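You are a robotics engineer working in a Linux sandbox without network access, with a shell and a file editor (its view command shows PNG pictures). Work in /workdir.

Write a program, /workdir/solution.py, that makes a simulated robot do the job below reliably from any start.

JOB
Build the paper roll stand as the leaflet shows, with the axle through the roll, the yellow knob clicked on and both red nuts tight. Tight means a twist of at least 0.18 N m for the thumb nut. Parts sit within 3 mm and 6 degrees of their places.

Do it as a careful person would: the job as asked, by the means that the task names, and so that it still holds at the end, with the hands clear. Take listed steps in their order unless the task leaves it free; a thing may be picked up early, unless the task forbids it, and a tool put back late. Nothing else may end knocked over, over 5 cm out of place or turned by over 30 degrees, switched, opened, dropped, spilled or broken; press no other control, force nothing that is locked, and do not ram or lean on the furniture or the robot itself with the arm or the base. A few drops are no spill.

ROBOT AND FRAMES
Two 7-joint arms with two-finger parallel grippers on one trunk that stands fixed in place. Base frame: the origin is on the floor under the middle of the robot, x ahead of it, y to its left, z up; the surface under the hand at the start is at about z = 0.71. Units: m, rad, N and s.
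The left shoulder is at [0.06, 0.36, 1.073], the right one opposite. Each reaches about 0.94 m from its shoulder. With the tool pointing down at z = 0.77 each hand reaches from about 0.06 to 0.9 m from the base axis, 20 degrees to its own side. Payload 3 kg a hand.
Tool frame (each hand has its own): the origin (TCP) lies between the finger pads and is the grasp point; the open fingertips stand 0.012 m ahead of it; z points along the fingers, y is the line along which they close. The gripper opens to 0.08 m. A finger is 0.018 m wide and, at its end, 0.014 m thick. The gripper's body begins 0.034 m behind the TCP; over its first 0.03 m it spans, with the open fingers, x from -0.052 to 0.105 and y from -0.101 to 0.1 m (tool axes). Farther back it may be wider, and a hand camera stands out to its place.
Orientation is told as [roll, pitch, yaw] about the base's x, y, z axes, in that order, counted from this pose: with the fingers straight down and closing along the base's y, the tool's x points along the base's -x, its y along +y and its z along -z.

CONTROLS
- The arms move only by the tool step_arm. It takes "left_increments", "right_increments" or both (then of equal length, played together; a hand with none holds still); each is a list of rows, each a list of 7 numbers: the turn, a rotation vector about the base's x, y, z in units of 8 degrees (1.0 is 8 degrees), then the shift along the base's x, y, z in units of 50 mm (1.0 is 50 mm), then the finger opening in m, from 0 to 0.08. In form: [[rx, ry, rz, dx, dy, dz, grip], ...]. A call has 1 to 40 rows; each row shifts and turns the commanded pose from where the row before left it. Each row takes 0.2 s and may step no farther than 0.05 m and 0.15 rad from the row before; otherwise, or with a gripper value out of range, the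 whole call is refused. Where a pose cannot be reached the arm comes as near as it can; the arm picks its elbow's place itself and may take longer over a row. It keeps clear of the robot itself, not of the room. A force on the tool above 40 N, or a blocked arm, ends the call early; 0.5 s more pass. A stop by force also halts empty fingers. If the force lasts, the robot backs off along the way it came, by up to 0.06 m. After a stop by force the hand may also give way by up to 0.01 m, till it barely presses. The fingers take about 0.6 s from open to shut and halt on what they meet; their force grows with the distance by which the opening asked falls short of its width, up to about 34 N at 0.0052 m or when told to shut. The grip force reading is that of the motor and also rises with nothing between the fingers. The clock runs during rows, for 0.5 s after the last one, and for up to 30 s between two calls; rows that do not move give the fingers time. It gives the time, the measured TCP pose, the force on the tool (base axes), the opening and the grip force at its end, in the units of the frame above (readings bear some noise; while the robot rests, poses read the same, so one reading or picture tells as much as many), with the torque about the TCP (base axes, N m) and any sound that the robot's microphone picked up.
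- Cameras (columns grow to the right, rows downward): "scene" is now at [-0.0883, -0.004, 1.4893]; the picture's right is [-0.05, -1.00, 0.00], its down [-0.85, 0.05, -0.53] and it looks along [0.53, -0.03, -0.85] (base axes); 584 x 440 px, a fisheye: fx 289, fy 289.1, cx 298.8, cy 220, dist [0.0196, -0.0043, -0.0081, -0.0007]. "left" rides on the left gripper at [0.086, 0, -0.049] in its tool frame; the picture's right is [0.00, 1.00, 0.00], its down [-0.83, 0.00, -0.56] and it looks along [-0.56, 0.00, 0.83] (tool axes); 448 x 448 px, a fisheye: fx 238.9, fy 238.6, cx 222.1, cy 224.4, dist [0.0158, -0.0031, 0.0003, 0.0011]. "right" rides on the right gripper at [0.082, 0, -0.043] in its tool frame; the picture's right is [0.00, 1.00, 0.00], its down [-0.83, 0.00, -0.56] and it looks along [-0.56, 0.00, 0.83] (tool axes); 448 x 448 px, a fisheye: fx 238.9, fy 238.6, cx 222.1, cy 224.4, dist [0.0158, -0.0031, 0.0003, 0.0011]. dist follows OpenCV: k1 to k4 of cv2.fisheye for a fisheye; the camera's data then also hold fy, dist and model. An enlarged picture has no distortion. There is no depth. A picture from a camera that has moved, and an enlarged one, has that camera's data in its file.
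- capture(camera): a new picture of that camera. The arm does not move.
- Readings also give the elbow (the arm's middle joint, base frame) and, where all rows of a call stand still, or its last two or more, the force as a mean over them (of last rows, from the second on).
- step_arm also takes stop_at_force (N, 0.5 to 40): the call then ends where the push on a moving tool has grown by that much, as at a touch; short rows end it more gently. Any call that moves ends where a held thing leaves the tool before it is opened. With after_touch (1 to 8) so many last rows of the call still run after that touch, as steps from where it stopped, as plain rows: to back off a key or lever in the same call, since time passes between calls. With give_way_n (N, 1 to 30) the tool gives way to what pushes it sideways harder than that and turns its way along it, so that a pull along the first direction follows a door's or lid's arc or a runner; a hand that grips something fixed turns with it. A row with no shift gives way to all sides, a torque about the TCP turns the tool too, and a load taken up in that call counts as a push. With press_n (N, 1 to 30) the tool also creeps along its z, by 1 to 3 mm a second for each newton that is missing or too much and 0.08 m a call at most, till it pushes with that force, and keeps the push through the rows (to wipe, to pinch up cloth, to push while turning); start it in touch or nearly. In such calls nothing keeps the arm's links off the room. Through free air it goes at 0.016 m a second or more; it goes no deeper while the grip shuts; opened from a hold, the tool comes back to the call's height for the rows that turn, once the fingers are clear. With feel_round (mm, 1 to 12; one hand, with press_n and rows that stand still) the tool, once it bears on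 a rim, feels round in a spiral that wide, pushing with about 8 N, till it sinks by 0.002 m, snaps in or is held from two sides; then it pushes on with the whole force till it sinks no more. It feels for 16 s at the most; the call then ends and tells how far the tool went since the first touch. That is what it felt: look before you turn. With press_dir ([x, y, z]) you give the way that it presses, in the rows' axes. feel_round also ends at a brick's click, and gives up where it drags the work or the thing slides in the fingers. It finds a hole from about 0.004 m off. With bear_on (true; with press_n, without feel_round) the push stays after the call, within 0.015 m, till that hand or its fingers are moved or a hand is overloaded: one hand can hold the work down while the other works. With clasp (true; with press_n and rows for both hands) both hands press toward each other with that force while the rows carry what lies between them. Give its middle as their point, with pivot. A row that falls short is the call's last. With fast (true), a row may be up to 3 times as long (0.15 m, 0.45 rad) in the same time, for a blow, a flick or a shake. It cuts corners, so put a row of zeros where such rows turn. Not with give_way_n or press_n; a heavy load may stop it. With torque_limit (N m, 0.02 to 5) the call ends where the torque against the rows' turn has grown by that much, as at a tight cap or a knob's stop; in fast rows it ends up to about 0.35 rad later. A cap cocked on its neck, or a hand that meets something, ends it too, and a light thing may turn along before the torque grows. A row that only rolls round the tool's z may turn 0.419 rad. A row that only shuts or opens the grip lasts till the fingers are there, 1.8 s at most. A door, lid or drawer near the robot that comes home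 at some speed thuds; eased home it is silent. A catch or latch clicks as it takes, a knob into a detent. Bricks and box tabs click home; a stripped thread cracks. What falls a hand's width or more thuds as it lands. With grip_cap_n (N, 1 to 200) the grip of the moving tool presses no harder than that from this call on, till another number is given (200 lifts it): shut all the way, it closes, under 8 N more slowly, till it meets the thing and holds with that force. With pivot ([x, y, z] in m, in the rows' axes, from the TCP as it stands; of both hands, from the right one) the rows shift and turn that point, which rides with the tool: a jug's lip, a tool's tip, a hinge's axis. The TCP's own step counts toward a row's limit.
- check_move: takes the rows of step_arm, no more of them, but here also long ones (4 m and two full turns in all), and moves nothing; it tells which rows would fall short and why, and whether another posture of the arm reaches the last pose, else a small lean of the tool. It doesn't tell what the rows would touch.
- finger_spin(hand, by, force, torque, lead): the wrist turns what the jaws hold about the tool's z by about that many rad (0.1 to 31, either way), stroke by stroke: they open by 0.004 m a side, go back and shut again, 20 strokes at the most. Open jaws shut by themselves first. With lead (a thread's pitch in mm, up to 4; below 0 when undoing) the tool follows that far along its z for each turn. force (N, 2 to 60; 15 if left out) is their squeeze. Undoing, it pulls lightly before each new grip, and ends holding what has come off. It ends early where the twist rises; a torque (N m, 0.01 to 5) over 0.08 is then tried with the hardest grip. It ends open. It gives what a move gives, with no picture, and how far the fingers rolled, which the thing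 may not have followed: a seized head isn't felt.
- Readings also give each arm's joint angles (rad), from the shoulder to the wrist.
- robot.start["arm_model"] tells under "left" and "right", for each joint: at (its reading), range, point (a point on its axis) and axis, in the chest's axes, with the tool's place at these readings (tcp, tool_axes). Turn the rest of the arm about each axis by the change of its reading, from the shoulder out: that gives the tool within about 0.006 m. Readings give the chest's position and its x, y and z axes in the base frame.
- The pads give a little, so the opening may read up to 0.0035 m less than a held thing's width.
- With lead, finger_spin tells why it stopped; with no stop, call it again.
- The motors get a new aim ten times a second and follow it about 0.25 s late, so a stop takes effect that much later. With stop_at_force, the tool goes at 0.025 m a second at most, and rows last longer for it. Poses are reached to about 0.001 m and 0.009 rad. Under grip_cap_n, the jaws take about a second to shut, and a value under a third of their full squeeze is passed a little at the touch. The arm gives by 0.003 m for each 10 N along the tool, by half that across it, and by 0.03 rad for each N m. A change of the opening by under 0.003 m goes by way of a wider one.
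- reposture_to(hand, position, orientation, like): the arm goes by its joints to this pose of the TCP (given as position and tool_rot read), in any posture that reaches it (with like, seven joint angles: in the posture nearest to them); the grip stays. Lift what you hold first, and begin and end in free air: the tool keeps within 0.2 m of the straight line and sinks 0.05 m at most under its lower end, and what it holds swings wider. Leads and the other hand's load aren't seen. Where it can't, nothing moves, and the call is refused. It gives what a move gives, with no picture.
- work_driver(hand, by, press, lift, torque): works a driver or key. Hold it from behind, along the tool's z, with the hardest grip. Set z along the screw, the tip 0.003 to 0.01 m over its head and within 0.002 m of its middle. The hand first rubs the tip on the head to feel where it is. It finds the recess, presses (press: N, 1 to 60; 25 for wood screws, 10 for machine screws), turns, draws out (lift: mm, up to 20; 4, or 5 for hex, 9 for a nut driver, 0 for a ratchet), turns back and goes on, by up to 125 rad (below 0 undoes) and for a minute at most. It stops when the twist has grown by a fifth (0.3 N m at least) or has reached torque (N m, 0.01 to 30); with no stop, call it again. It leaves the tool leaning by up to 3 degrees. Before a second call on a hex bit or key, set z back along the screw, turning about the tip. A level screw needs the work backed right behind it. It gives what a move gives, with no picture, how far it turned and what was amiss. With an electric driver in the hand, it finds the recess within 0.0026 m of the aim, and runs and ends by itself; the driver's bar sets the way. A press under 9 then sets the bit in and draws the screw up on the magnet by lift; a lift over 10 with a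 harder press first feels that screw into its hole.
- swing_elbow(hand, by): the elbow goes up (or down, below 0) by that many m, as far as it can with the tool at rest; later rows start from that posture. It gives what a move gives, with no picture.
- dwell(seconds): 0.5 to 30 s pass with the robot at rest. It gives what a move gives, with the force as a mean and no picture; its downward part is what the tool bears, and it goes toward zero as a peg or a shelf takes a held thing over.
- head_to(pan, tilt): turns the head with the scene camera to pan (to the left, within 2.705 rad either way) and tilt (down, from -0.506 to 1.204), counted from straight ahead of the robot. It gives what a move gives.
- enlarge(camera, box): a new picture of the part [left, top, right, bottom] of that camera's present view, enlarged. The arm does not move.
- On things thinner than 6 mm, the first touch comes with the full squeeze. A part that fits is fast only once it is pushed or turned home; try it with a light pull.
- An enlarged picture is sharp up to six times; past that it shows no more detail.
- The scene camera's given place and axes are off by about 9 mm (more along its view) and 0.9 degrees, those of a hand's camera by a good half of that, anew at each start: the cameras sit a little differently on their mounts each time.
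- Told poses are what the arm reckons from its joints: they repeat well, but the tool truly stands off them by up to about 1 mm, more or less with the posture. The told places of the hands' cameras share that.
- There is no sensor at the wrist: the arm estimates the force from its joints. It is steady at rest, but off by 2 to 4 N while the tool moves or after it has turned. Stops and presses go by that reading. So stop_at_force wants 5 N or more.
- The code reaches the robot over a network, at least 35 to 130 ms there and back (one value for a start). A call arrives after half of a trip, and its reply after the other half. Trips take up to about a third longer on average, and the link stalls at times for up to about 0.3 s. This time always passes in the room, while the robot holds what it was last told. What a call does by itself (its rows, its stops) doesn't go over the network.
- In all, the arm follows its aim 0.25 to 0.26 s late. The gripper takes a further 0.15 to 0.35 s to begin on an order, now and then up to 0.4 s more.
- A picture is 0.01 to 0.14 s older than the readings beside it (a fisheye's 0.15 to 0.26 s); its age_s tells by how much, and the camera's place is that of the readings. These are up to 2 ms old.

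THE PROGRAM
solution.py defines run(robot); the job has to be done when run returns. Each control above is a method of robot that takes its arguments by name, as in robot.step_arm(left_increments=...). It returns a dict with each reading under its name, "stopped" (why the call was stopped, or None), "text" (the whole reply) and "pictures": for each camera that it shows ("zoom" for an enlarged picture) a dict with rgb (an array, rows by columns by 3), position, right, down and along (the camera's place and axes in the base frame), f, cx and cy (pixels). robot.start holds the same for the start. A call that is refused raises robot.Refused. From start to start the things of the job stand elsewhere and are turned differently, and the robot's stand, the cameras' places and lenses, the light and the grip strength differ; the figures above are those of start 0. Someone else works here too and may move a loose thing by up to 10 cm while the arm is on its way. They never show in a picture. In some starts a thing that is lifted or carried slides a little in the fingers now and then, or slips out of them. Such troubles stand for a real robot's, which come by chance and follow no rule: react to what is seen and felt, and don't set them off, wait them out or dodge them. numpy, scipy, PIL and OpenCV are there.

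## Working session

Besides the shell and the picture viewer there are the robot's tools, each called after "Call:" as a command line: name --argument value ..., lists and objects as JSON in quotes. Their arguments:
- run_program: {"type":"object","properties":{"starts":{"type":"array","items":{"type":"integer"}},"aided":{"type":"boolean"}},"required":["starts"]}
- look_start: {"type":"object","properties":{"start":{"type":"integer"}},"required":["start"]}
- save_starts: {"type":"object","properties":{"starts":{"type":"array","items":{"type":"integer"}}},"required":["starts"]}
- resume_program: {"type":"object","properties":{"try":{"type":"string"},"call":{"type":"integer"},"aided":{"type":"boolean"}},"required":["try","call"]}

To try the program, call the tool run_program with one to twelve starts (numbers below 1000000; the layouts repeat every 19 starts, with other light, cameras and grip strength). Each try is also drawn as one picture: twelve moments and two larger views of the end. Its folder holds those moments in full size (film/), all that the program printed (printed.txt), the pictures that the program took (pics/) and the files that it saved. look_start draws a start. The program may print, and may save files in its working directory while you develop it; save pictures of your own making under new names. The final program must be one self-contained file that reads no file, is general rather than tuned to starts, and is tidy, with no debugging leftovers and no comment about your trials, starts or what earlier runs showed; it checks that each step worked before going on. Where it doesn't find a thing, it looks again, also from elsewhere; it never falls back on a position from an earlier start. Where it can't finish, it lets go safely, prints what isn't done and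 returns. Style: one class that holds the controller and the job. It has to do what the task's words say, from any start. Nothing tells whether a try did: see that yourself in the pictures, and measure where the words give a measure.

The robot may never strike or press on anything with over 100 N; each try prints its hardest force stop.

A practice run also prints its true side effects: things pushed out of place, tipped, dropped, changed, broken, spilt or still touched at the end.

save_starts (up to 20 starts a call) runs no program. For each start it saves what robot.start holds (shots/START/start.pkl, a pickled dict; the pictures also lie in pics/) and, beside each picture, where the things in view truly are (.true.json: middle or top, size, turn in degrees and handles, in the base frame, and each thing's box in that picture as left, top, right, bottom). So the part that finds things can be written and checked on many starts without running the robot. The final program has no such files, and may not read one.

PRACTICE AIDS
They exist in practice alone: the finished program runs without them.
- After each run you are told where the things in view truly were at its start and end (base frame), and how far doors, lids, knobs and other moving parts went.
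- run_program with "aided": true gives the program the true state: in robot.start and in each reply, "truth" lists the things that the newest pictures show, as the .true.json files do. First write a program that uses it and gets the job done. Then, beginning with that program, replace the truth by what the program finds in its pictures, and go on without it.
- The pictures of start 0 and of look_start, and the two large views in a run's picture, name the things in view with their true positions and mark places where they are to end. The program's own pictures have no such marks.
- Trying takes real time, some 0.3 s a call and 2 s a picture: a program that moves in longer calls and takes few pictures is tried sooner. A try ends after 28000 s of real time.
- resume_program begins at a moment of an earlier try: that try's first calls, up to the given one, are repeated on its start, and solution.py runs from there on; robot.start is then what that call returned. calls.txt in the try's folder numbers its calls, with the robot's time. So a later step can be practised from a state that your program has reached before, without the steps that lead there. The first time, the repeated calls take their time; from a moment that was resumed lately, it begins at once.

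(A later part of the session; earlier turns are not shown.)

```bash
cd /workdir && cat src/30_find.py
```

```text
    # ------------------------------------------------------------ finding

    def floor(self, pose):
        """The height of the board, tray or table under a place."""
        for support, height in (("board", 0.02), ("small tray", 0.004), ("large tray", 0.004)):
            if support in self.where:
                offset = carry(inv(self.where[support]), pose[:3, 3])
                if (np.abs(offset[:2]) < shape_of(support).solids[0].half[:2] - 0.005).all():
                    return TABLE + height
        return TABLE

    def occupied(self, name, eye, point):
        """Whether what shows at a point is known to be something other than this part."""
        column = point + np.outer(np.linspace(-0.08, 0.08, 17), [0, 0, 1])
        alike = [other for other in self.where if other != name and other not in self.carried()
                 and (shape_of(other) is shape_of(name) or (name, other) == ("roll", "ledge"))]
        return (any(distance(shape_of(other).solids[:3], carry(inv(self.where[other]), column)).min() < 0.006
                    for other in alike)
                or any(np.linalg.norm(np.cross(unit(point - eye), place - eye)) < 0.02 for place in self.mistaken))

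    def spot(self, view, name):
        """Looks for a loose part in a picture; tells whether it is there."""
        known, eye, flat = self.where, self.camera(view)[:3, 3], name == "board" or "tray" in name
        lowest, moved = points_of(name)[:, 2].min(), name in self.home and not flat
        heights = np.array([0.0] if name in SMALL else [0.0, 0.03, 0.08]) - lowest if moved else [shape_of(name).rest]
        resting, askew = doubt(6, 6, 0.6, 0.2, 0.2, 2), doubt(6, 6, 5, 4, 4, 3)
        guesses, found = [], []
        for height in heights:
            for rank, pose in enumerate(self.candidates(view, name, TABLE + height)):
                lift = 0 if flat else max(self.floor(pose) - lowest - pose[2, 3], 0)
                pose = at(*(eye - pose[:3, 3]) * lift / (eye[2] - pose[2, 3])) @ pose
                handicap = (0.04 if "tray" in name else 0.01) * rank
                if name != "board" or not self.home or apart(pose, known[name])[1] < 90:
                    guesses.append((pose, resting, handicap))
                if moved:
                    guesses += [(way, askew, handicap) for way in ways_to_lie(name, pose)]
                elif name == "ledge":  # it may rest on a tray's rim
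                    guesses.append((pose, askew, handicap + 0.06))
        for pose, spread, handicap in guesses:
            self.where = {**known, name: pose}
            share = self.fit([view], {name: spread}, 0.010)[name] + 0.12 * ("tray" in name)
            if share > SEEN and self.evidence[0].seen > (0.3 if name in self.home else 0.5):
                found.append((share * (0.6 + 0.4 * self.evidence[0].filled.mean()) - handicap, self.where))
        share, where = max(found, key=lambda item: item[0], default=(0, None))
        self.where = where if share > SEEN else known
        return share > SEEN

    def search(self, first, *names):
        """Looks over the table, from one place after another, until these parts are found in their order."""
        missing = list(names)
        posts = [(0.42, 0.36, 0), (0.58, 0.33, 0), (0.48, 0.08, -20), (0.4, 0.5, -60), (0.62, 0.1, -90)]
        if names[0] in self.where:
            x, y = self.where[names[0]][:2, 3]
            posts.insert(0, (np.clip(x, 0.4, 0.62), np.clip(y * SIDE[first], -0.05, 0.45), 0))
        for (x, y, yaw), hand in product(posts, (first, OTHER[first])):
            if not self.held[hand]:
                self.go(hand, at(x, y * SIDE[hand], TABLE + 0.35) @ down(yaw * SIDE[hand], 15))
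            view = self.look(hand)
            while missing and self.spot(view, missing[0]):
                missing.pop(0)
            if not self.held[hand] and (missing or hand != first):
                self.park(hand)
            if not missing:
                return
        self.mistaken.clear()
        raise RuntimeError(f"the {missing[0]} is not to be seen")

    def examine(self, hand, name, guesses):
        """Makes out from two near views which of these guesses fits a part; tells whether any does."""
        points = np.vstack([carry(pose, points_of(name)[::4]) for pose in guesses])
        low, high = points.min(0), points.max(0)
        views, found = [], []
        for yaws, tilt in (((0, 30, -30, 60, -60), 22), ((-75, 75, -50, 50, -100, 100), 48)):
            self.watch(hand, (low + high) / 2, [yaw * SIDE[hand] for yaw in yaws], 0.16 + 0.4 * max(high - low), tilt)
            views.append(self.look(hand, points, 0.025))
        usual = raised(level(guesses[0]), TABLE + shape_of(name).rest), doubt(8, 8, 0.6, 0.2, 0.2, 7)
        for self.where[name], spread in [usual, *((pose, doubt(8, 8, 8, 7, 7, 7)) for pose in guesses)]:
            self.fit(views, {name: spread}, 0.016)
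            found.append((self.fit(views, {name: LOOSE}, 0.005)[name], self.where[name]))
        share, self.where[name] = max(found, key=lambda item: item[0])
        if name in ("axle", "roll"):
            direction = self.where[name][:3, 0]
            self.where[name] = level(self.where[name]) @ turn("y", -np.degrees(np.arcsin(direction[2])))
        if share > SEEN:
            self.doubted.discard(name)
        return share > SEEN

    def find_again(self, name):
        """Finds a part that has been moved or dropped. The axle may be in the roll."""
        hand = "right" if name in SMALL or name in FORKS else "left"
        if self.held[hand]:
            self.put_down(hand)
        self.park(OTHER[hand])
        if name in self.riders("roll"):
            depth = -self.mounted.pop(name)[1][0, 3]
            guesses = [self.where["roll"] @ turn("z", flip) @ at(-x, 0, -0.0035)
                       for flip in (0, 180) for x in depth + np.arange(-0.075, 0.08, 0.015) if x > 0.1]
            if self.examine(hand, name, guesses):
                self.note_axle()
                return
        before = self.where[name]
        self.mounted.pop(name, None)
        self.search(hand, name)
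        if name == "board":
            self.watch(hand, self.where[name][:3, 3], [0, -30, 30], 0.32, 25)
            self.measure({hand: self.corners(name)}, {name: BOARD})
        elif not self.examine(hand, name, ways_to_lie(name, self.where[name])):
            self.mistaken.append(carry(self.where[name], centre_of(name)))
            self.where[name] = before
            raise RuntimeError(f"what looked like the {name} is something else")

    def note_axle(self):
        """Counts the axle as riding in the roll, which then points the way the axle does."""
        if self.where["roll"][:3, 0] @ self.where["axle"][:3, 0] < 0:
            self.where["roll"] = self.where["roll"] @ turn("z", 180)
        self.mounted["axle"] = "roll", at(carry(inv(self.where["roll"]), self.where["axle"][:3, 3])[0], 0, -0.0035)

    def calibrate(self):
        """Finds how the cameras truly sit on the hands and which way round the board lies, from six views of it."""
        views = []
        for hand in HANDS:
            self.correction[hand] = np.eye(4)
            for reach, yaw, tilt in ((0.34, 0, 16), (0.27, -85, 38), (0.27, 35, 34)):
                poses = [self.facing(hand, self.where["board"][:3, 3], reach, yaw * share * SIDE[hand], tilt + more)
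                         for share in (1, 0.7) for more in (0, 10, 20)]
                self.go(hand, poses[self.choose(hand, poses)])
                views.append(self.look(hand, self.corners("board"), 0.025))
            self.park(hand)
        board, results = raised(level(self.where["board"]), TABLE + 0.02), []
        for flip in (0, 180):
            self.where["board"], self.correction = board @ turn("z", flip), dict.fromkeys(HANDS, np.eye(4))
            self.fit(views, {"board": doubt(8, 8, 0.03, 0.05, 0.05, 3)}, 0.02, calibrate=True)
            shares = [self.agreement([e for e in self.evidence if e.view is view]) for view in views]
            results.append((shares, self.where["board"], self.correction))
        shares, self.where["board"], self.correction = max(results, key=lambda result: sum(result[0]))
        if min(shares) < SEEN - 0.12:
            raise RuntimeError("the board does not show alike in all pictures")

    def measure(self, cameras, spreads, search=0.006):
        """Measures parts anew. cameras: for each hand that looks, its points of interest.

        Each part has to be about where it is expected, but a held one may have slid in the fingers.
        Parts other than the first may be out of sight."""
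        if "board" in spreads:
            self.where["board"] = raised(level(self.where["board"]), TABLE + 0.02)
        views = [self.look(hand, points) for hand, points in cameras.items()]
        before, results = (self.where, self.in_hand), []
        wide = {}
        while len(results) < 1 + bool(wide):
            self.where, self.in_hand = map(dict, before)
            if wide:
                self.fit(views, wide, search * 3)
            shares = self.fit(views, spreads, search)
            shares = {name: share for i, (name, share) in enumerate(shares.items())
                      if i == 0 or sum(e.length.sum() for e in self.evidence if e.name == name) > 15}
            results.append((np.mean(list(shares.values())) - 0.03 * bool(wide), shares, self.where, self.in_hand))
            wide = {name: SLID if name in self.held.values() else spreads[name] * 3 for name, share in shares.items()
                    if name in self.held.values() or share < SEEN + 0.1} or wide
        _, shares, self.where, self.in_hand = max(results, key=lambda result: result[0])
        glimpsed = set(list(shares)[1:]) & set(self.riders("board"))
        if missed := [name for name, share in shares.items() if share < SEEN - (0.25 if name in glimpsed else 0.07)]:
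            self.where, self.in_hand = before
            self.doubted.update(missed)
            raise RuntimeError(f"the {missed[0]} is not where it was")
        self.doubted -= set(shares)

    def watch(self, hand, point, yaws, reach=0.28, tilt=50):
        """Brings a free hand's camera to look at a point, with the first of these headings that it can take."""
        poses = [self.facing(hand, point, reach + more, yaw, tilt - steeper)
                 for more, steeper in ((0, 0), (0, 12), (0.06, 6), (0.06, 22), (0.03, 45)) for yaw in yaws]
        self.go(hand, poses[self.choose(hand, poses, room=0.03)])

    def around(self, name, x=0.0, y=0.0, z=0.0, size=0.03):
        """Points that span a ball around a place on a part."""
        return carry(self.where[name], np.vstack([np.eye(3), -np.eye(3)]) * size + [x, y, z])

    def on_board(self, name):
        return inv(self.where["board"]) @ self.where[name]

    def confirm(self, name, seat, cameras, spread=LOOSE / 2):
        """Counts a part as mounted once it is seen in that seat on the board; in doubt, a closer look decides."""
        def sits():
            marks = [[0, 0, 0], [0.04, 0, 0]] if name in FORKS else ENDS
            off = np.linalg.norm(carry(self.on_board(name), marks) - carry(seat, marks), axis=1).max()
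            return off < 0.0045 and not self.doubted

        self.where[name] = self.where["board"] @ seat
        with suppress(RuntimeError):
            self.measure(cameras, {name: spread, "board": BOARD / 2})
        if not sits():
            self.find_again("board")
            if not (self.examine("left", name, [self.where["board"] @ seat]) and sits()):
                self.doubted.add(name)
                raise RuntimeError(f"the {name} does not sit in its place")
        self.mounted[name] = "board", seat

    # ------------------------------------------------------------ handling

    def close_on(self, hand, name):
        self.set_grip(hand, 0.0)
        if not -0.006 < self.opening(hand) - width_of(name) < 0.003:
            self.set_grip(hand, width_of(name) + 0.018)
            self.doubted.add(name)
            raise RuntimeError(f"the fingers did not close on the {name} as they should")
        if name in SMALL:
            x, y, _ = self.tool(hand)[:3, 1] @ self.where[name][:3, :3]
            self.where[name] = self.where[name] @ turn("z", np.degrees(np.arctan2(-x, y)))
        self.held[hand], self.in_hand[hand] = name, inv(self.tool(hand)) @ self.where[name]

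    def let_go(self, hand, back=0.05, extra=0.016):
        """Opens the fingers a little and draws them back."""
        self.held[hand] = None
        self.entry.pop(hand, None)
        self.set_grip(hand, min(self.opening(hand) + extra, OPEN))
        if back:
            self.move(hand, self.aim[hand] @ at(z=-back))

    def take(self, hand, name, grasps, spread):
        """Grips a part at the first of these grasps, given in its frame, that is free; tells whether one is."""
        def goal(grasp):
            pose = self.where[name] @ grasp
            return at(z=max(self.floor(pose) + 0.0015 - self.hull(hand, pose)[:, 2].min(), 0)) @ pose

        self.set_grip(hand, width_of(name) + 0.011)
        within = ["axle"] if name == "roll" and "axle" in self.mounted else []
        for _ in range(3):
            if (index := self.best_of(hand, map(goal, grasps), [name, *within], back=0.07)) is None:
                return False
            grasp, expected = grasps[index], self.where[name]
            self.go(hand, goal(grasp) @ at(z=-0.07))
            self.measure({hand: self.corners(name)}, {name: spread})
            if name not in SMALL or apart(expected, self.where[name])[0] < 0.003:
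                break
        self.move(hand, goal(grasp) @ at(z=-0.028), speed=0.1)
        self.measure({hand: self.corners(name)}, {name: spread / 2})
        self.move(hand, goal(grasp) @ at(z=-0.024), settle=0)
        if not self.creep(hand, goal(grasp)):
            self.doubted.add(name)
            raise RuntimeError(f"the {hand} hand met something on its way to the {name}")
        self.close_on(hand, name)
        return True

    def deepen(self, hand, depth):
        """Slips the fingers further down over what they hold, opened so little that they pass a rim beside it."""
        name = self.held[hand]
        self.let_go(hand, 0, width_of(name) + 0.0015 - self.opening(hand))
        self.creep(hand, at(z=-depth) @ self.aim[hand], 0.005, 6)
        self.close_on(hand, name)

    def grasp(self, hand, name, grasp, spread):
        """Grips a part that cannot be laid elsewhere."""
        if not self.take(hand, name, [grasp], spread):
            raise RuntimeError(f"the {hand} hand cannot get at the {name}")

    def fetch(self, hand, name, grasp, heading=0):
        """Picks up a loose part at this grasp, a round one with the hand turned as near to heading as can be.

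        One that has tumbled or lies awkwardly is first laid right."""
        for _ in range(4):
            if self.held[hand] == name:
                return
            self.park(OTHER[hand])
            pose = self.where[name]
            grasps = [turn("x", 180 * (name in FORKS and pose[2, 2] < 0)) @ grasp]
            upright = pose[2, 2] > 0.8 or name in FORKS
            if name in SMALL and upright:
                if abs(pose[2, 3] - self.floor(pose)) < 0.005:
                    pose = self.where[name] = raised(level(pose), self.floor(pose))
                yaws = sorted(YAWS, key=lambda yaw: abs(self.heading(hand, pose @ turn("z", yaw) @ grasp)[0] - heading))
                grasps = [at(z=height) @ turn("z", yaw) @ grasp for height in (0, 0.005) for yaw in yaws]
            if upright and self.take(hand, name, grasps, RESTING):
                return
            self.lay_right(hand, name)
        raise RuntimeError(f"the {name} does not come to lie right")

    def lay_right(self, hand, name):
        """Takes a part any way it can be taken and lays it down where it is easy to get at."""
        if not self.take(hand, name, grasps_of(name, self.where[name]), LOOSE / 2):
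            self.doubted.add(name)
            raise RuntimeError(f"the {hand} hand cannot get at the {name}")
        self.put_down(hand)
        self.examine(hand, name, ways_to_lie(name, self.where[name]))
        self.find_doubted()

    def bring(self, hand, target):
        """The tool pose that puts the held part at target."""
        return target @ inv(self.where[self.held[hand]]) @ self.aim[hand]

    def line_up(self, hand, target, spreads, cameras, marks, precision=0.0005):
        """Measures the held part against its seat and moves it until its marks are where target() has them."""
        name = self.held[hand]
        for attempt in range(6):
            if attempt < 3:
                self.measure(cameras, {part: spread / (1 + 2 * attempt) for part, spread in spreads.items()})
            miss = carry(target(), marks) - carry(self.where[name], marks)
            if np.linalg.norm(miss, axis=1).max() < precision * (1 + attempt / 2):
                self.entry.setdefault(hand, self.aim[hand])
                return
            shift_only = len(marks) == 1 and apart(self.where[name], target())[1] < 0.6
            goal = at(*miss[0]) @ self.where[name] if shift_only else target()
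            self.move(hand, self.bring(hand, goal), speed=0.05, settle=3)
        raise RuntimeError(f"the {name} cannot be lined up")

    def put_down(self, hand):
        """Lays a long part back where it lay at first, and any other at the most open place on the small tray."""
        name = self.held[hand]
        if name in SMALL or name in FORKS:
            others = np.vstack([self.corners(other) for other in self.where if other != name and "tray" not in other])
            places = [carry(self.where["small tray"], [x, y, 0.004])
                      for x, y in product((-0.05, -0.025, 0, 0.025, 0.05), repeat=2)]
            place = max(places, key=lambda place: np.linalg.norm(others - place, axis=1).min())
            middle = carry(self.in_hand[hand], centre_of(name))
            poses = [at(*place) @ down(yaw, setting_lean(name, self.in_hand[hand])[0]) @ at(*-middle) for yaw in YAWS]
            poses = [at(z=place[2] - self.hull(hand, pose)[:, 2].min()) @ pose for pose in poses]
            if name in FORKS:
                poses.sort(key=lambda pose: abs(wrap(yaw_of(pose @ self.in_hand[hand]) - yaw_of(self.home[name]))))
        else:
            lying = self.home[name] @ (at(z=0.016) @ turn("x", 180) if self.in_hand[hand][2, 2] > 0 else at())
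            poses = [at(x) @ lying @ inv(self.in_hand[hand]) for x in (0, -0.012, 0.012, -0.025, 0.025)]
        pose = poses[self.choose(hand, [at(z=0.005) @ pose for pose in poses], ["small tray", "large tray"])]
        self.go(hand, at(z=0.02) @ pose)
        self.creep(hand, pose, 0.008, 6)
        self.doubted |= {name, *self.riders(name)}
        self.let_go(hand)

    def find_doubted(self):
        fixed = set(self.riders("board")) - set(NUTS)
        self.doubted = {"board" if name in fixed else name for name in self.doubted}
        while self.doubted:
            self.find_again(min(self.doubted, key=lambda name: (name != "board", name == "axle", name)))

    def recover(self):
        """Gets the hands clear after something has gone wrong, and looks for the parts that may have moved."""
        self.note(self.robot.dwell(seconds=2))
        self.aim = {hand: self.tool(hand) for hand in HANDS}
        for hand in filter(self.lost, HANDS):
            self.doubted |= {self.held[hand], *self.riders(self.held[hand])}
            self.held[hand] = None
        for hand, name in self.held.items():
            with suppress(RuntimeError):
                if name and (name in self.mounted or name == self.held[OTHER[hand]]):
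                    self.let_go(hand)
                elif name and hand in self.entry:
                    self.creep(hand, self.entry.pop(hand), 0.03, 15)
                elif not name and self.aim[hand][2, 3] < TABLE + 0.25:
                    self.let_go(hand, 0.05, 0.016 * (self.grip[hand] == 0))
        for hand in sorted(HANDS, key=lambda hand: self.held[hand] is not None):
            if self.held[hand] in self.doubted or self.held[hand] in SMALL and self.twist(hand) > 1.2:
                self.put_down(hand)
            if not self.held[hand]:
                self.set_grip(hand, OPEN)
            if not self.held[hand] or self.twist(hand) > 1.2:
                try:
                    self.park(hand)
                except RuntimeError:
                    self.park(OTHER[hand])
                    self.park(hand)
        if self.home:
            self.find_doubted()
        for hand in HANDS:
            if not self.held[hand]:
                self.park(hand)
```

```bash
cd /workdir && sed -n 1,260p src/40_job.py
```

```text
    # ------------------------------------------------------------ the job

    def survey(self):
        self.where.clear()
        for hand in HANDS:
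            self.park(hand)
        self.search("right", "board")
        self.park("right")
        self.calibrate()
        self.search("right", *FORKS, "small tray", *SMALL)
        self.park("right")
        self.search("left", "ledge", "bar", "axle", "roll", "large tray")
        self.park("left")
        for name in ("ledge", "bar", "roll"):
            self.point_right(name)
        self.home = dict(self.where)

    def hand_over(self, name):
        """The right hand offers a side piece so that the left can grip it from its forked end."""
        face_down = self.in_hand["right"][2, 2] > 0
        offer = at(0.45, -0.04, TABLE + 0.16) @ turn("z", 90) @ turn("y", -45) @ turn("x", 180 * face_down)
        grasp = FORK_GRASPS[int(face_down)]
        self.go("right", self.bring("right", offer))
        self.set_grip("left", 0.074)
        self.go("left", self.where[name] @ grasp @ at(z=-0.06))
        self.measure({"left": self.corners(name)}, {name: LOOSE})
        self.move("left", self.where[name] @ grasp @ at(z=-0.035), speed=0.1)
        self.measure({"left": self.corners(name)}, {name: LOOSE / 2})
        if not self.creep("left", self.where[name] @ grasp):
            raise RuntimeError("the left hand bumped into the side piece")
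        self.close_on("left", name)
        self.let_go("right", 0.08)
        self.park("right")

    def mount_fork(self, name):
        if self.held["left"] != name:
            self.fetch("right", name, at(0.016, 0, 0.0085) @ down())
            self.hand_over(name)
        taken = [seat[0, 3] for seat in self.riders("board").values()]
        slots = [at(x, SLOT_Y * MM) for x in (-SLOT_X * MM, SLOT_X * MM) if x not in taken]
        slots.sort(key=lambda slot: apart(self.where["board"] @ slot, at(*SHOULDER["left"], TABLE))[0])
        seats = [slot @ turn("z", yaw) @ turn("y", -90) for slot in slots for yaw in (0, 180)]
        poses = [self.bring("left", self.where["board"] @ seat @ at(0.019)) for seat in seats]
        order = sorted(range(len(seats)), key=lambda i: (i // 2, self.heading("left", poses[i])[2]))
        seat = seats[order[self.choose("left", [poses[i] for i in order], ["board"])]]

        def target(gap=0.019):
            return self.where["board"] @ seat @ at(gap)

        self.go("left", self.bring("left", target(0.04)))
        self.measure({"left": self.corners("board")}, {name: HELD * 1.5, "board": BOARD})
        self.move("left", self.bring("left", target()), speed=0.05)
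        self.line_up("left", target, {name: HELD, "board": BOARD / 2}, {"left": self.corners(name)}, [[-0.015, 0, 0]])
        self.press("left", 10, 2.4)
        if self.on_board(name)[2, 3] > 0.012:
            self.press("left", 12, feel_round=4)
        self.press("left", 12, 1)
        if self.on_board(name)[2, 3] > 0.003:
            raise RuntimeError(f"the {name} does not go down into its slot")
        self.let_go("left", 0.04)
        self.confirm(name, seat, {"left": self.corners(name)})

    def plan_slide(self):
        """A way for the board to lie crosswise between the trays, studs toward the robot, and what is in it."""
        board, footprint = self.where["board"], [box(-150, 150, -75, 75, -99, 99)]
        walls = np.vstack([self.corners(name) for name in ("large tray", "small tray", "ledge")])[::3]
        small = np.array([self.where[name][:3, 3] for name in SMALL])
        depth = self.where["large tray"][0, 3]
        middle = (self.corners("large tray")[:, 1].min() + self.corners("small tray")[:, 1].max()) / 2
        plans = []
        for x, y, yaw, early in product(depth + np.arange(-0.09, 0.02, 0.015), middle + np.arange(-0.05, 0.051, 0.01),
                                        (-92, -100), (1.0, 3.0)):
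            shift, angle = np.array([x, y, board[2, 3]]) - board[:3, 3], wrap(yaw - yaw_of(board))
            way = [at(*shift * min(t * early, 1)) @ board @ turn("z", angle * max(1 - (1 - t) * (1 + early) / 2, 0))
                   for t in np.linspace(0, 1, 25)]
            gaps = np.array([distance(footprint, carry(inv(pose), np.vstack([small, walls]))) for pose in way[2::2]])
            hindering = [name for name, gap in zip(SMALL, gaps.min(0)) if gap < 0.03]
            cost = (-10 * min(gaps[:, len(SMALL):].min(), 0.02) + 0.02 * len(hindering) + 0.001 * abs(yaw + 90)
                    + 0.3 * abs(x - depth + 0.02) + 0.1 * abs(y - middle) + 2 * self.strain(way[-1]))
            plans.append((cost, way, hindering))
        return min(plans, key=lambda plan: plan[0])[1:]

    @staticmethod
    def strain(board):
        """By how much a board lies too far off for the second side piece, or too far or near for the nuts."""
        def reach(hand, x, y):
            return np.linalg.norm(carry(board, [x * MM, y * MM, 0])[:2] - SHOULDER[hand])

        return max(reach("left", SLOT_X, SLOT_Y) - 0.74, reach("right", -STUD_X, STUD_Y) - 0.77,
                   *(NEAR - reach(hand, -SIDE[hand] * STUD_X, STUD_Y) for hand in HANDS), 0)

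    def put_aside(self, name):
        """Moves a nut or the knob out of the way."""
        self.fetch("right", name, at(z=0.016) @ down())
        self.put_down("right")
        self.measure({"right": self.around(name)}, {name: RESTING})

    def turn_board(self):
        """Slides the board round by its mounted side piece, so that both hands can work on the axle's ends."""
        if self.held["right"]:
            self.put_aside(self.held["right"])
        for _ in range(4):
            if abs(wrap(yaw_of(self.where["board"]) + 95)) < 13 and self.strain(self.where["board"]) < 0.025:
                return
            way, hindering = self.plan_slide()
            for name in hindering:
                self.put_aside(name)
            self.park("right")
            name, seat = next(iter(self.riders("board").items()))
            lengths = []
            for grasp in FORK_GRASPS:
                yaws = np.array([self.heading("left", pose @ seat @ grasp)[::2] for pose in way])
                free = (yaws[:, 1] < WRIST) & (np.abs(np.diff(yaws[:, 0], prepend=yaws[0, 0])) < 90)
                lengths.append(np.cumprod(free).sum())
            self.grasp("left", name, FORK_GRASPS[np.argmax(lengths)], LOOSE / 2)
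            self.doubted.add("board")
            grip = inv(way[0]) @ at(z=0.0005) @ self.aim["left"]
            route = self.route("left", [pose @ grip for pose in way[:max(lengths)]], 0.012)
            try:
                arrived = self.play({"left": route + route[-1:] * 2}, stop_at_force=16)
            finally:
                self.where["board"] = self.where[name] @ inv(seat)
            self.let_go("left", 0.09)
            self.measure({"left": self.corners("board")}, {"board": BOARD * 2}, 0.012)
            if not arrived:
                raise RuntimeError("the board caught on something")
        raise RuntimeError("the board does not come round")

    def point_right(self, name):
        """Counts a part whose ends are alike as pointing the way the board does."""
        if self.where[name][1, 0] > 0:
            self.where[name] = self.where[name] @ turn("z", 180)

    def axle_pose(self, tip, rise=0.0):
        """The axle in line with the roll, its tip at that place along it."""
        return level(self.where["roll"]) @ at(tip - AXLE, 0, rise)

    def watch_axle(self):
        self.watch("right", carry(self.where["roll"], [-0.15, 0, 0.02]), [65, 75, 55, 90], 0.44, 60)

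    def aim_axle(self):
        """Brings the axle's tip before the roll. The left hand sights along it, the right watches from the side."""
        def both():
            return np.vstack([self.corners("axle"), self.around("roll", -0.05, size=0.04)])

        self.point_right("roll")
        self.go("left", self.bring("left", self.axle_pose(-0.125, 0.05)))
        self.watch_axle()
        self.measure({"left": None, "right": both()}, {"axle": HELD, "roll": LYING / 3}, 0.01)
        self.move("left", *(self.bring("left", self.axle_pose(tip)) for tip in (-0.125, -0.115)), speed=0.05)
        self.line_up("left", lambda: self.axle_pose(-0.115), {"axle": HELD, "roll": doubt(0.5, 1, 1, 0.2, 0.2, 0.2)},
                     {"left": self.around("axle", 0.15, size=0.03), "right": both()}, [[AXLE, 0, 0]], 0.001)

    def push_axle(self):
        """Pushes the axle through the roll in stages, making sure that the roll stays where it is."""
        for tip in (-0.09, -0.05, 0.12):
            if tip > carry(inv(self.where["roll"]) @ self.where["axle"], [AXLE, 0, 0])[0]:
                through = self.creep("left", self.bring("left", self.axle_pose(tip)), 0.04)
                before = self.where["roll"]
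                self.measure({"right": self.corners("roll")}, {"roll": doubt(4, 1, 1, 0.2, 0.2, 0.2)})
                if not through or apart(before, self.where["roll"])[0] > 0.006:
                    raise RuntimeError("the axle does not go through the roll")
                self.note_axle()
        self.creep("left", self.bring("left", self.axle_pose(AXLE - AXLE_X, -0.003)))
        self.let_go("left", 0.08)
        self.measure({"left": self.corners("axle")}, {"axle": LOOSE / 2, "roll": LYING / 2})
        self.where["roll"] = level(self.where["roll"])
        self.note_axle()

    def thread_roll(self):
        """Puts the axle through the roll as that lies on its tray, till it stands out alike at both ends."""
        if not self.held["left"]:
            self.watch("left", self.where["roll"][:3, 3], [-90, -60, 0], 0.24, 30)
            self.measure({"left": self.corners("roll")}, {"roll": LYING / 2})
            if not self.riders("roll"):
                self.point_right("roll")
            off, angle = apart(self.where["roll"], self.home["roll"])
            if off > 0.04 or angle > 12:
                self.lay_right("left", "roll")
        by_head = at(-0.0115, 0, 0.002) @ down(0, -12)
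        if not self.riders("roll"):
            self.fetch("left", "axle", by_head)
            self.aim_axle()
            self.push_axle()
        elif abs(self.riders("roll")["axle"][0, 3] + AXLE_X) > 0.003:
            self.grasp("left", "axle", by_head, LYING / 2)
            self.watch_axle()
            self.push_axle()
        self.park("right")

    def mount_roll(self):
        if self.held["left"] != "roll":
            self.thread_roll()
            self.fetch("left", "roll", ROLL_GRASP)
        depth = self.riders("roll")["axle"][0, 3]

        def target(height=0.129):
            """The roll over the stand, with equal room to the side piece for its end and for the axle's head."""
            return self.where["board"] @ at(np.clip(-(depth + 0.125) / 2, -0.002, 0.002), SLOT_Y * MM, height)

        self.go("left", self.bring("left", target(0.145)))
        self.watch("right", carry(self.where["board"], [0.06, 0.035, 0.07]), [45, 60, 30, 75], 0.3, 52)
        cameras = {"left": None, "right": np.vstack([self.corners(name) for name in ("axle", *FORKS)])}
        self.measure(cameras, {"roll": HELD, "board": BOARD})
        self.line_up("left", target, {"roll": HELD, "board": BOARD / 2}, cameras, ENDS, 0.001)
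        self.measure({"right": cameras["right"]}, {"axle": doubt(5, 2, 2, 0.1, 0.2, 0.2)}, 0.012)
        if abs((inv(self.where["roll"]) @ self.where["axle"])[0, 3] - depth) > 0.007:
            self.doubted |= {"roll", "axle"}
            raise RuntimeError("the axle has slid in the roll")
        if not self.creep("left", self.bring("left", target(AXLE_Z - 0.002))):
            raise RuntimeError("the axle does not go down into the side pieces")
        self.let_go("left", 0.07)
        along = self.on_board("roll")[0, 3]
        self.confirm("roll", at(along, SLOT_Y * MM, ROLL_Z), cameras)
        self.mounted["axle"] = "board", at(along + depth, SLOT_Y * MM, AXLE_Z)
        self.follow(self.where)
        self.park("right")

    def slide(self, hand, x, **options):
        """Moves what the hand holds along the board to that place; tells whether it got there untouched."""
        along = x - self.on_board(self.held[hand])[0, 3]
        return self.creep(hand, at(*self.where["board"][:3, 0] * along) @ self.aim[hand], **options)

    def seat_axle(self, off=0.0):
        """Counts axle and knob as sitting in the stand, that far off its middle."""
        self.mounted["axle"] = "board", at(off - AXLE_X, SLOT_Y * MM, AXLE_Z)
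        self.mounted["knob"] = "board", at(off + AXLE_X, SLOT_Y * MM, AXLE_Z) @ turn("y", 90)
        self.follow(self.where)

    def mount_knob(self):
        """The left hand holds the axle by its head while the right pushes the knob on."""
        self.fetch("right", "knob", at(z=0.017) @ down(0, -15), 140)

        def target(gap=0.018):
            return self.where["axle"] @ at(AXLE + gap) @ turn("y", 90)

        self.go("right", self.bring("right", at(z=0.04) @ target(0.03)))
        self.move("right", self.bring("right", target()), speed=0.1)
        facing = yaw_of(self.where["board"]) + 90
        self.watch("left", target()[:3, 3], [facing, facing - 15, facing - 30, facing - 45], 0.27, 55)
        tip = self.around("axle", AXLE + 0.012, size=0.035)
        self.measure({"right": None, "left": tip}, {"knob": HELD, "board": BOARD})
        self.line_up("right", target, {"knob": HELD / 2, "axle": ALONG}, {"right": tip, "left": tip},
                     [[0, 0, 0]], 0.0007)
        self.grasp("left", "axle", HEAD_GRASP, ALONG)
        self.slide("left", -AXLE_X + 0.001, speed=0.01)
        for beyond in (0.002, 0.005, 0.008, None):
            free = beyond and self.slide("right", AXLE_X - beyond, speed=0.012, force=15)
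            if self.reading.get("heard") and self.on_board("knob")[0, 3] < AXLE_X + 0.005:
                break
            if not free:
                raise RuntimeError("the knob does not click on")
        self.seat_axle()
        self.let_go("right", 0.04)
        self.slide("left", -AXLE_X, speed=0.01)
        self.let_go("left", 0.04)
        self.park("right")

    def centre_roll(self):
```

```bash
cd /workdir && sed -n 260,490p src/40_job.py; cat src/90_run.py; cat t.py; cat dev.py
```

```text
    def centre_roll(self):
        """Slides the axle, and then the roll on it, to the middle of the stand."""
        spreads = {"roll": ALONG, "knob": doubt(0.5, 0.5, 2, 0.1, 0.1, 0.1), "board": BOARD / 2}
        for trial in range(5):
            self.watch("left", self.where["roll"][:3, 3], [0, -15, -30], 0.26, 40)
            self.measure({"left": self.corners("axle")}, spreads)
            off = {"axle": self.on_board("knob")[0, 3] - AXLE_X, "roll": self.on_board("roll")[0, 3]}
            self.mounted["roll"] = "board", at(off["roll"], SLOT_Y * MM, ROLL_Z)
            self.seat_axle(off["axle"])
            name = next((name for name in off if abs(off[name]) > 0.0014 + 0.0002 * trial), None)
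            if not name:
                return
            self.grasp("left", name, ROLL_GRASP if name == "roll" else HEAD_GRASP, ALONG / 2)
            self.creep("left", at(z=0.002 * (name == "roll")) @ self.aim["left"])
            self.slide("left", self.on_board(name)[0, 3] - off[name], speed=0.01)
            self.let_go("left", 0.07)
        raise RuntimeError("the roll does not stay in the middle")

    def mount_ledge(self):
        if not self.held["left"]:
            self.point_right("ledge")
            self.fetch("left", "ledge", at(-0.025, 0, 0.014) @ down())
        forks = sorted(FORKS, key=lambda name: self.mounted[name][1][0, 3])

        def target(height=PRONG_Z + 0.005):
            """The ledge with its windows over the prongs, however the side pieces lean."""
            left, right = (carry(self.where[name], [PRONG_Z, 0, 0]) for name in forks)
            yaw = np.degrees(np.arctan2(*(right - left)[1::-1]))
            return at(*((left + right) / 2 + [0, 0, height - PRONG_Z])) @ turn("z", yaw)

        self.go("left", self.bring("left", target(PRONG_Z + 0.028)))
        self.watch("right", carry(self.where["board"], [0.1, 0.035, 0.08]), [45, 60, 30, 75], 0.27, 52)
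        self.measure({"left": None, "right": None}, {"ledge": HELD * 1.5, "board": BOARD})
        self.move("left", self.bring("left", target()), speed=0.05)
        leaning = doubt(0.3, 0.5, 0.5, 0.3, 0.7, 0.3)
        self.line_up("left", target, {"ledge": HELD, "fork1": leaning, "fork2": leaning},
                     {"left": None, "right": self.around(forks[1], 0.07, size=0.05)}, ENDS, 0.0008)
        self.creep("left", at(z=LEDGE_Z - PRONG_Z - 0.006) @ self.aim["left"], 0.01, 6)
        if self.on_board("ledge")[2, 3] > LEDGE_Z + 0.004:
            raise RuntimeError("the ledge does not go down over the prongs")
        self.let_go("left", 0.07)
        self.confirm("ledge", at(0, SLOT_Y * MM, LEDGE_Z), dict.fromkeys(HANDS))

    def mount_bar(self):
        """Held by its end, clear of the stand, the bar goes over the far stud first and then over the near one."""
        far, near = [[STUD_X * MM, 0, 0]], [[-STUD_X * MM, 0, 0]]
        if not self.held["left"]:
            self.point_right("bar")
            self.fetch("left", "bar", at(-0.133, 0, 0.016) @ down(180, 50))
            self.deepen("left", 0.0055)
            self.move("left", at(z=0.04) @ self.aim["left"], speed=0.1)
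        self.measure({"left": None}, {"bar": HELD})
        if abs(self.in_hand["left"][2, 0] - np.sin(np.radians(50))) > 0.06:
            self.doubted.add("bar")
            raise RuntimeError("the bar has tipped in the fingers")

        def target(height, tilt=1.5):
            return self.where["board"] @ at(STUD_X * MM, STUD_Y * MM, height) @ turn("y", tilt) @ at(-STUD_X * MM)

        self.go("left", self.bring("left", target(STUD_Z + 0.05)))
        self.watch("right", carry(target(STUD_Z), far[0]), [45, 60, 30, 75], 0.2, 40)
        self.measure({"left": None, "right": None}, {"bar": HELD, "board": BOARD}, 0.01)
        self.move("left", self.bring("left", target(STUD_Z + 0.012)), speed=0.05)
        cameras = {"left": None, "right": self.around("bar", 0.12, size=0.035)}
        spreads = {"bar": HELD / 2, "board": BOARD / 2}
        self.line_up("left", lambda: target(STUD_Z + 0.008), spreads, cameras, far)
        self.creep("left", at(z=-0.012) @ self.aim["left"], 0.01, 6)
        self.line_up("left", lambda: target(STUD_Z - 0.004), spreads, cameras, near, 0.0007)
        self.creep("left", at(z=-0.008) @ self.aim["left"], 0.01, 6)
        self.creep("left", self.bring("left", target(0.001, 1.3)), 0.01, 6)
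        if carry(self.on_board("bar"), near)[0, 2] > 0.014:
            raise RuntimeError("the bar does not go down over the studs")
        self.let_go("left", 0.05, 0.01)
        self.confirm("bar", at(0, STUD_Y * MM), dict.fromkeys(HANDS), doubt(1, 1, 1, 0.1, 0.5, 0.3))

    def at_stud(self, side, height, yaw):
        """A pose on the axis of the left or right stud, turned from facing the stand."""
        return self.where["board"] @ at(-SIDE[side] * STUD_X * MM, STUD_Y * MM, height) @ turn("z", 90 + yaw)

    def off_stud(self, name, side):
        return np.linalg.norm((self.where[name] - self.at_stud(side, 0, 0))[:2, 3])

    def start_nut(self, name, side):
        """Sets a nut on a stud and gives it a first turn.

        One camera judges badly how far off the nut is; if that comes to rest on top of the stud, the touch tells."""
        def target(gap=0.012):
            return self.at_stud(side, STUD_Z + gap, STROKES[side][0])

        def height():
            return self.on_board(name)[2, 3] - STUD_Z

        def screw_on():
            self.press("right", 5, 1.2)
            self.press("right", 4, 1.6, [self.bring("right", self.where[name] @ turn("z", -angle))
                                         for angle in range(10, 51, 10)])
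            return height() < -0.003

        self.fetch("right", name, at(z=0.016) @ down())
        self.go("right", self.bring("right", target(0.032)))
        self.measure({"right": None}, {"board": BOARD})
        self.move("right", self.bring("right", target()), speed=0.05)
        self.line_up("right", target, {name: HELD / 2, "board": BOARD / 2},
                     {"right": self.around(name, z=-0.015, size=0.045)}, [[0, 0, 0]], 0.0004)
        self.creep("right", at(z=-0.009) @ self.aim["right"])
        if not screw_on():
            sight = self.in_hand["right"][:3, 3] - (self.mount["right"] @ self.correction["right"])[:3, 3]
            self.in_hand["right"] = at(*sight * height() / sight[2]) @ self.in_hand["right"]
            self.move("right", at(z=0.005) @ self.aim["right"], speed=0.03)
            self.move("right", self.bring("right", target(0.003)), speed=0.1, settle=3)
            if not screw_on():
                self.press("right", 6, 1, feel_round=3)
        if not -0.009 < height() < -0.003 or self.off_stud(name, side) > 0.0045:
            raise RuntimeError(f"the {name} does not go over its stud")
        self.let_go("right", 0, 0.008)

    def mount_on_stud(self, name, side):
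        """Counts a nut as sitting on the axis of its stud; returns its height there."""
        height = self.on_board(name)[2, 3]
        self.where[name] = self.at_stud(side, height, 0)
        self.mounted[name] = "board", self.on_board(name)
        return height

    def nut_grasp(self, name, hand, share=0.0):
        """The tool pose on a mounted nut, at that share of a stroke."""
        height = 0.012 + max(self.on_board(name)[2, 3], 0.014) - 0.0006 * share
        return self.at_stud(hand, height, np.interp(share, (0, 1), STROKES[hand])) @ down()

    def spin(self, name, hand, strokes):
        """Winds a nut on, with a grip so light that the fingers slip once it is seated."""
        self.move(hand, self.nut_grasp(name, hand), settle=1)
        poses = [self.aim[hand] @ turn("z", 24 * k) for k in range(4)]
        stroke = [0.0, *poses[1:], poses[3], 0.036, *poses[2::-1], poses[0]]
        if not self.play({hand: stroke * strokes}, grip_cap_n=10):
            raise RuntimeError(f"the {name} cannot be turned")

    def wrench(self, name, hand):
        """Turns a nut in small steps with the hardest grip until it resists.

        Returns the twist that it took then, and whether its corners pried the fingers apart."""
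        self.move(hand, self.nut_grasp(name, hand), settle=1)
        self.set_grip(hand, 0.0)
        openings, twists = [], [0.0, 0.0]
        for _ in range(12):
            if not self.play({hand: [self.aim[hand] @ turn("z", 6)] * 2}) or self.opening(hand) < 0.022:
                raise RuntimeError(f"the {name} cannot be turned")
            openings.append(self.opening(hand))
            twists.append(self.reading[hand + "_wrist_torque"][2])
            pried = openings[-1] - min(openings) > 0.0007
            if resists := pried or np.mean(twists[-3:]) > 0.42:
                break
        self.set_grip(hand, 0.036)
        return resists * (twists[-1] - self.reading[hand + "_wrist_torque"][2]), pried

    def tighten(self, name, hand):
        """Runs a nut down to the bar and turns it on until it takes well over the twist that is asked for.

        The twist reads badly in some postures; a nut that twice pries open the hardest grip takes enough."""
        self.mount_on_stud(name, hand)
        self.park(OTHER[hand])
        self.set_grip(hand, 0.04)
        if apart(self.aim[hand], self.nut_grasp(name, hand))[0] > 0.02:
            self.go(hand, at(z=0.025) @ self.nut_grasp(name, hand))
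            self.measure({hand: None}, {"board": BOARD})
            self.creep(hand, self.nut_grasp(name, hand))
        pryings = 0
        for _ in range(10):
            self.measure({hand: self.around(name, size=0.04)},
                         {name: doubt(0.2, 0.2, 2, 0.1, 0.1, 0.1), "board": BOARD / 2})
            height = self.mount_on_stud(name, hand)
            if not pryings:
                self.spin(name, hand, 8 if height > 0.0125 else 4)
            if pryings or height < 0.013:
                twist, pried = self.wrench(name, hand)
                pryings += pried
                if twist > 0.3 or pryings == 2:
                    self.move(hand, at(z=0.04) @ self.aim[hand])
                    return
        raise RuntimeError(f"the {name} does not get tight")

    def mount_nut(self, name, side):
        if self.held["right"] or self.off_stud(name, side) > 0.006:
            self.start_nut(name, side)
        self.tighten(name, side)

    def inspect(self):
        """Looks whether the ledge, which lies loose on the prongs, is still in its place, and puts it back if not."""
        if "ledge" not in self.mounted:
            self.mount_ledge()
        self.watch("left", self.where["ledge"][:3, 3], [0, -15, -30], 0.3, 40)
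        self.confirm("ledge", self.mounted.pop("ledge")[1], {"left": self.corners("ledge")})

    def attempt(self, step, *arguments):
        """Does a step, recovering and trying again if it goes wrong; tells whether it worked."""
        for trial in range(7):
            try:
                if trial:
                    self.recover()
                step(*arguments)
                return True
            except (RuntimeError, self.robot.Refused) as trouble:
                print(f"Trouble: {trouble}.")
        return False

    def clear_hands(self):
        for hand in HANDS:
            if self.held[hand]:
                self.put_down(hand)
            self.park(hand)

    def build(self):
        steps = [("finding the parts", self.survey),
                 ("the first side piece", self.mount_fork, "fork1"),
                 ("turning the board", self.turn_board),
                 ("the second side piece", self.mount_fork, "fork2"),
                 ("the roll on its axle", self.mount_roll),
                 ("the knob", self.mount_knob),
                 ("centring the roll", self.centre_roll),
                 ("the ledge", self.mount_ledge),
                 ("the bar", self.mount_bar),
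                 ("the right nut", self.mount_nut, "nut1", "right"),
                 ("the left nut", self.mount_nut, "nut2", "left"),
                 ("the last look", self.inspect)]
        while steps and self.attempt(*steps[0][1:]):
            steps.pop(0)
        self.attempt(self.clear_hands)
        print("Not done: " + ", ".join(step[0] for step in steps) + "." if steps else "The stand is built.")


def run(robot):
    StandBuilder(robot).build()
def main(s):
    s.build()

# ---- development hooks
import pickle, time, traceback, base64, zlib, sys, builtins
np.set_printoptions(precision=2, suppress=True, linewidth=170)
LOG=[]
def log(*a): LOG.append(' '.join(map(str,a)))
def print(*a): log('>>>',*a); builtins.print(*a)
def show(T): return f'{np.round(T[:3,3]*1000,1)} {np.round(Rotation.from_matrix(T[:3,:3]).as_euler("xyz",degrees=True),1)}'
def overlay(view, evidence):
    im=np.clip(view.rgb*min(2.0,150/np.percentile(view.rgb,75)),0,255).astype(np.uint8).copy()
    for e in evidence:
        if e.view is view:
            for u,t in zip(e.pixels,e.trust): cv2.circle(im,(int(u[0]*16),int(u[1]*16)),14,(0,255,0) if t>.5 else (255,0,255),-1,cv2.LINE_AA,4)
    return im
STATE=None
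class Spy:
    def __init__(s,r): s.r=r; s.start=r.start; s.Refused=r.Refused; s.n=0; s.felt=[]
    def __getattr__(s,k):
        f=getattr(s.r,k)
        def g(**a):
            s.n+=1
            r=f(**a); s.felt.append({x:y for x,y in r.items() if x.endswith(('opening','torque'))})
            opts={x:y for x,y in a.items() if 'increments' not in x and y!=200 and x not in('position','orientation','like')}
            if k=='check_move' and 'fall short' in r['text']: log(f' #{s.n} check:',r['text'][:10],r['text'][r['text'].find('('):][:150].replace('\n',' '))
            if k not in('capture','enlarge','check_move') and (opts or r.get('stopped') or r.get('heard') or 'out of reach' in r['text']):
                hs=[h for h in HANDS if h+'_increments' in a or a.get('hand')==h]
                extra=[l for l in r['text'].split('\n') if not l.startswith(('left_','right_','time_s','chest','head pan','truth','left joints','right joints'))]
                log(f' #{s.n} t={r["time_s"]:.0f} {k} {opts}',*[f'{h[0]} {np.array(r[h+"_position"])*1000} F{np.array(r[h+"_contact_force"]).round(1)} T{np.array(r[h+"_wrist_torque"])} o{r[h+"_opening"]*1000:.1f}'+(str(np.array(r[h+'_joint angles'])) if k=='reposture_to' else '') for h in hs],' '.join(extra)[:400])
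            return r
        return g
class Dev(StandBuilder):
    views=[]; n=0; quiet=False; fits=[]; skip=0
    def __init__(self,robot):
        robot=Spy(robot); self.stepno=0
        if STATE:
            self.__dict__.update(pickle.loads(zlib.decompress(base64.b64decode(STATE)))); robot.n=self.calls
            self.robot=robot; Dev.skip=self.stepno; self.stepno=0
        else: super().__init__(robot)
    def mark(self,label):
        d={k:v for k,v in self.__dict__.items() if k not in('robot','evidence','last')}; d['calls']=self.robot.n
        d['lens']={h:{k:v for k,v in l.items() if k!='rgb'} for h,l in self.lens.items()}
        d['reading']={k:v for k,v in self.reading.items() if k not in('pictures','text','arm_model')}
        pickle.dump(d,open(f'mark_{label}.pkl','wb')); log(f'== {label} call {self.robot.n} t={self.reading["time_s"]:.0f}'); open('log.txt','w').write('\n'.join(LOG)+'\n')
    def attempt(self,step,*a):
        if self.stepno<Dev.skip: self.stepno+=1; return True
        def traced(*a):
            try: step(*a)
            except Exception as e: log('!!',[f'{f.name}:{f.lineno}' for f in traceback.extract_tb(e.__traceback__)[1:]]); raise
        log('== begin',step.__name__,a)
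        r=super().attempt(traced,*a); self.stepno+=1
        if r: self.mark(f'{self.stepno}')
        return r
    def recover(self):
        Dev.troubles=getattr(Dev,'troubles',0)+1; self.mark(f'T{Dev.troubles}'); log('recover',self.held,self.doubted); super().recover(); log('recovered',self.held)
    def look(self,*a,**k):
        v=super().look(*a,**k); v.index=len(self.views)
        self.views.append(SimpleNamespace(**{**vars(v),'contrast':None,'lens':{k:x for k,x in v.lens.items() if k!='rgb'},'rgb':cv2.imencode('.jpg',v.rgb,[1,97,cv2.IMWRITE_JPEG_SAMPLING_FACTOR,cv2.IMWRITE_JPEG_SAMPLING_FACTOR_444])[1]}))
        self.last=[*self.last[-1:],v]; return v
    last=[]
    def spot(self,view,name,*a,**k):
        self.quiet=True; self.tried=[]; r=super().spot(view,name,*a,**k); self.quiet=False
        log(' spot',name,'view',view.index,show(self.where[name]) if r else None,' '.join(sorted(self.tried)[::-1][:8])); return r
    tried=[]
    def confirm(self,name,seat,*a):
        try: super().confirm(name,seat,*a)
        finally: log('  seat',name,show(inv(seat)@self.on_board(name)))
    def line_up(self,hand,target,spreads,cameras,marks,*a):
        super().line_up(hand,target,spreads,cameras,marks,*a); log('  lined',((carry(target(),marks)-carry(self.where[self.held[hand]],marks))*1000).ravel())
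    def wrench(self,name,hand):
        self.robot.felt=[]; r=super().wrench(name,hand); f=[(x[hand+'_opening']*1000,x[hand+'_wrist_torque'][2]) for x in self.robot.felt[2:]]
        log('  wrench',f'{self.on_board(name)[2,3]*1000:.1f}',*np.array(f).T,round(r[0],2),r[1]); return r
    def examine(self,hand,name,guesses):
        self.quiet=True; self.tried=[]; first=len(self.views)
        try: r=super().examine(hand,name,guesses)
        finally: self.quiet=False
        log(' examine',name,'views',first,r,show(self.where[name]),' '.join(t[:4] for t in self.tried[1::2]))
        self.fit(self.last,{name:LOOSE/100},0.003); return r
    def measure(self,cameras,spreads,*a):
        before=dict(self.where); self.quiet=True; first=len(self.fits); got=[]
        self.got=got
        try: super().measure(cameras,spreads,*a)
        finally:
            self.quiet=False; self.got=None
            log(f' meas {first+1}-{len(self.fits)} #{self.robot.n}',' | '.join(f'{n} '+'/'.join(f'{g[n]:.2f}' for g in got if n in g)+f' {show(inv(before[n])@self.where[n])}' for n in spreads))
    got=None
    def fit(self,views,spreads,*a,**k):
        before=dict(self.where); corr=dict(self.correction); self.evidence=[]
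        r=super().fit(views,spreads,*a,**k)
        if self.quiet and self.got is None and self.evidence: self.tried.append(f'{list(r.values())[0]:.2f}*{np.mean([*self.evidence[0].filled,0]):.1f}')
        if self.got is not None or not self.quiet:
            Dev.n+=1
            if self.got is not None: self.got.append(r)
            else: log(f' fit {Dev.n} #{self.robot.n} v{[v.index for v in views]}',' | '.join(f'{n} {r[n]:.2f} {show(inv(before[n])@self.where[n])}' for n in r),[round(float(self.agreement([e for e in self.evidence if e.view is v])),2) for v in views])
            cv2.imwrite(f'fit{Dev.n:03d}.jpg',np.hstack([overlay(v,self.evidence) for v in views])[:,:,::-1])
            self.fits.append(dict(views=[v.index for v in views],spreads=spreads,a=a,k=k,where=before,corr=corr,mounted=dict(self.mounted),held=dict(self.held),reading={k:v for k,v in self.reading.items() if k.endswith(('position','rot','opening'))}))
        return r
    def dump(self):
        open('log.txt','w').write('\n'.join(LOG)+'\n')
        import resource; open('log.txt','a').write(f'max rss {resource.getrusage(0).ru_maxrss//1024} MB, cpu {time.process_time():.0f} s\n')
        pickle.dump(dict(views=self.views,fits=self.fits,where=self.where,corr=self.correction,mount=self.mount),open('log.pkl','wb'))
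def run(robot):
    s=Dev(robot)
    try: main(s)
    except Exception: print(traceback.format_exc(limit=-3))
    s.dump()
```

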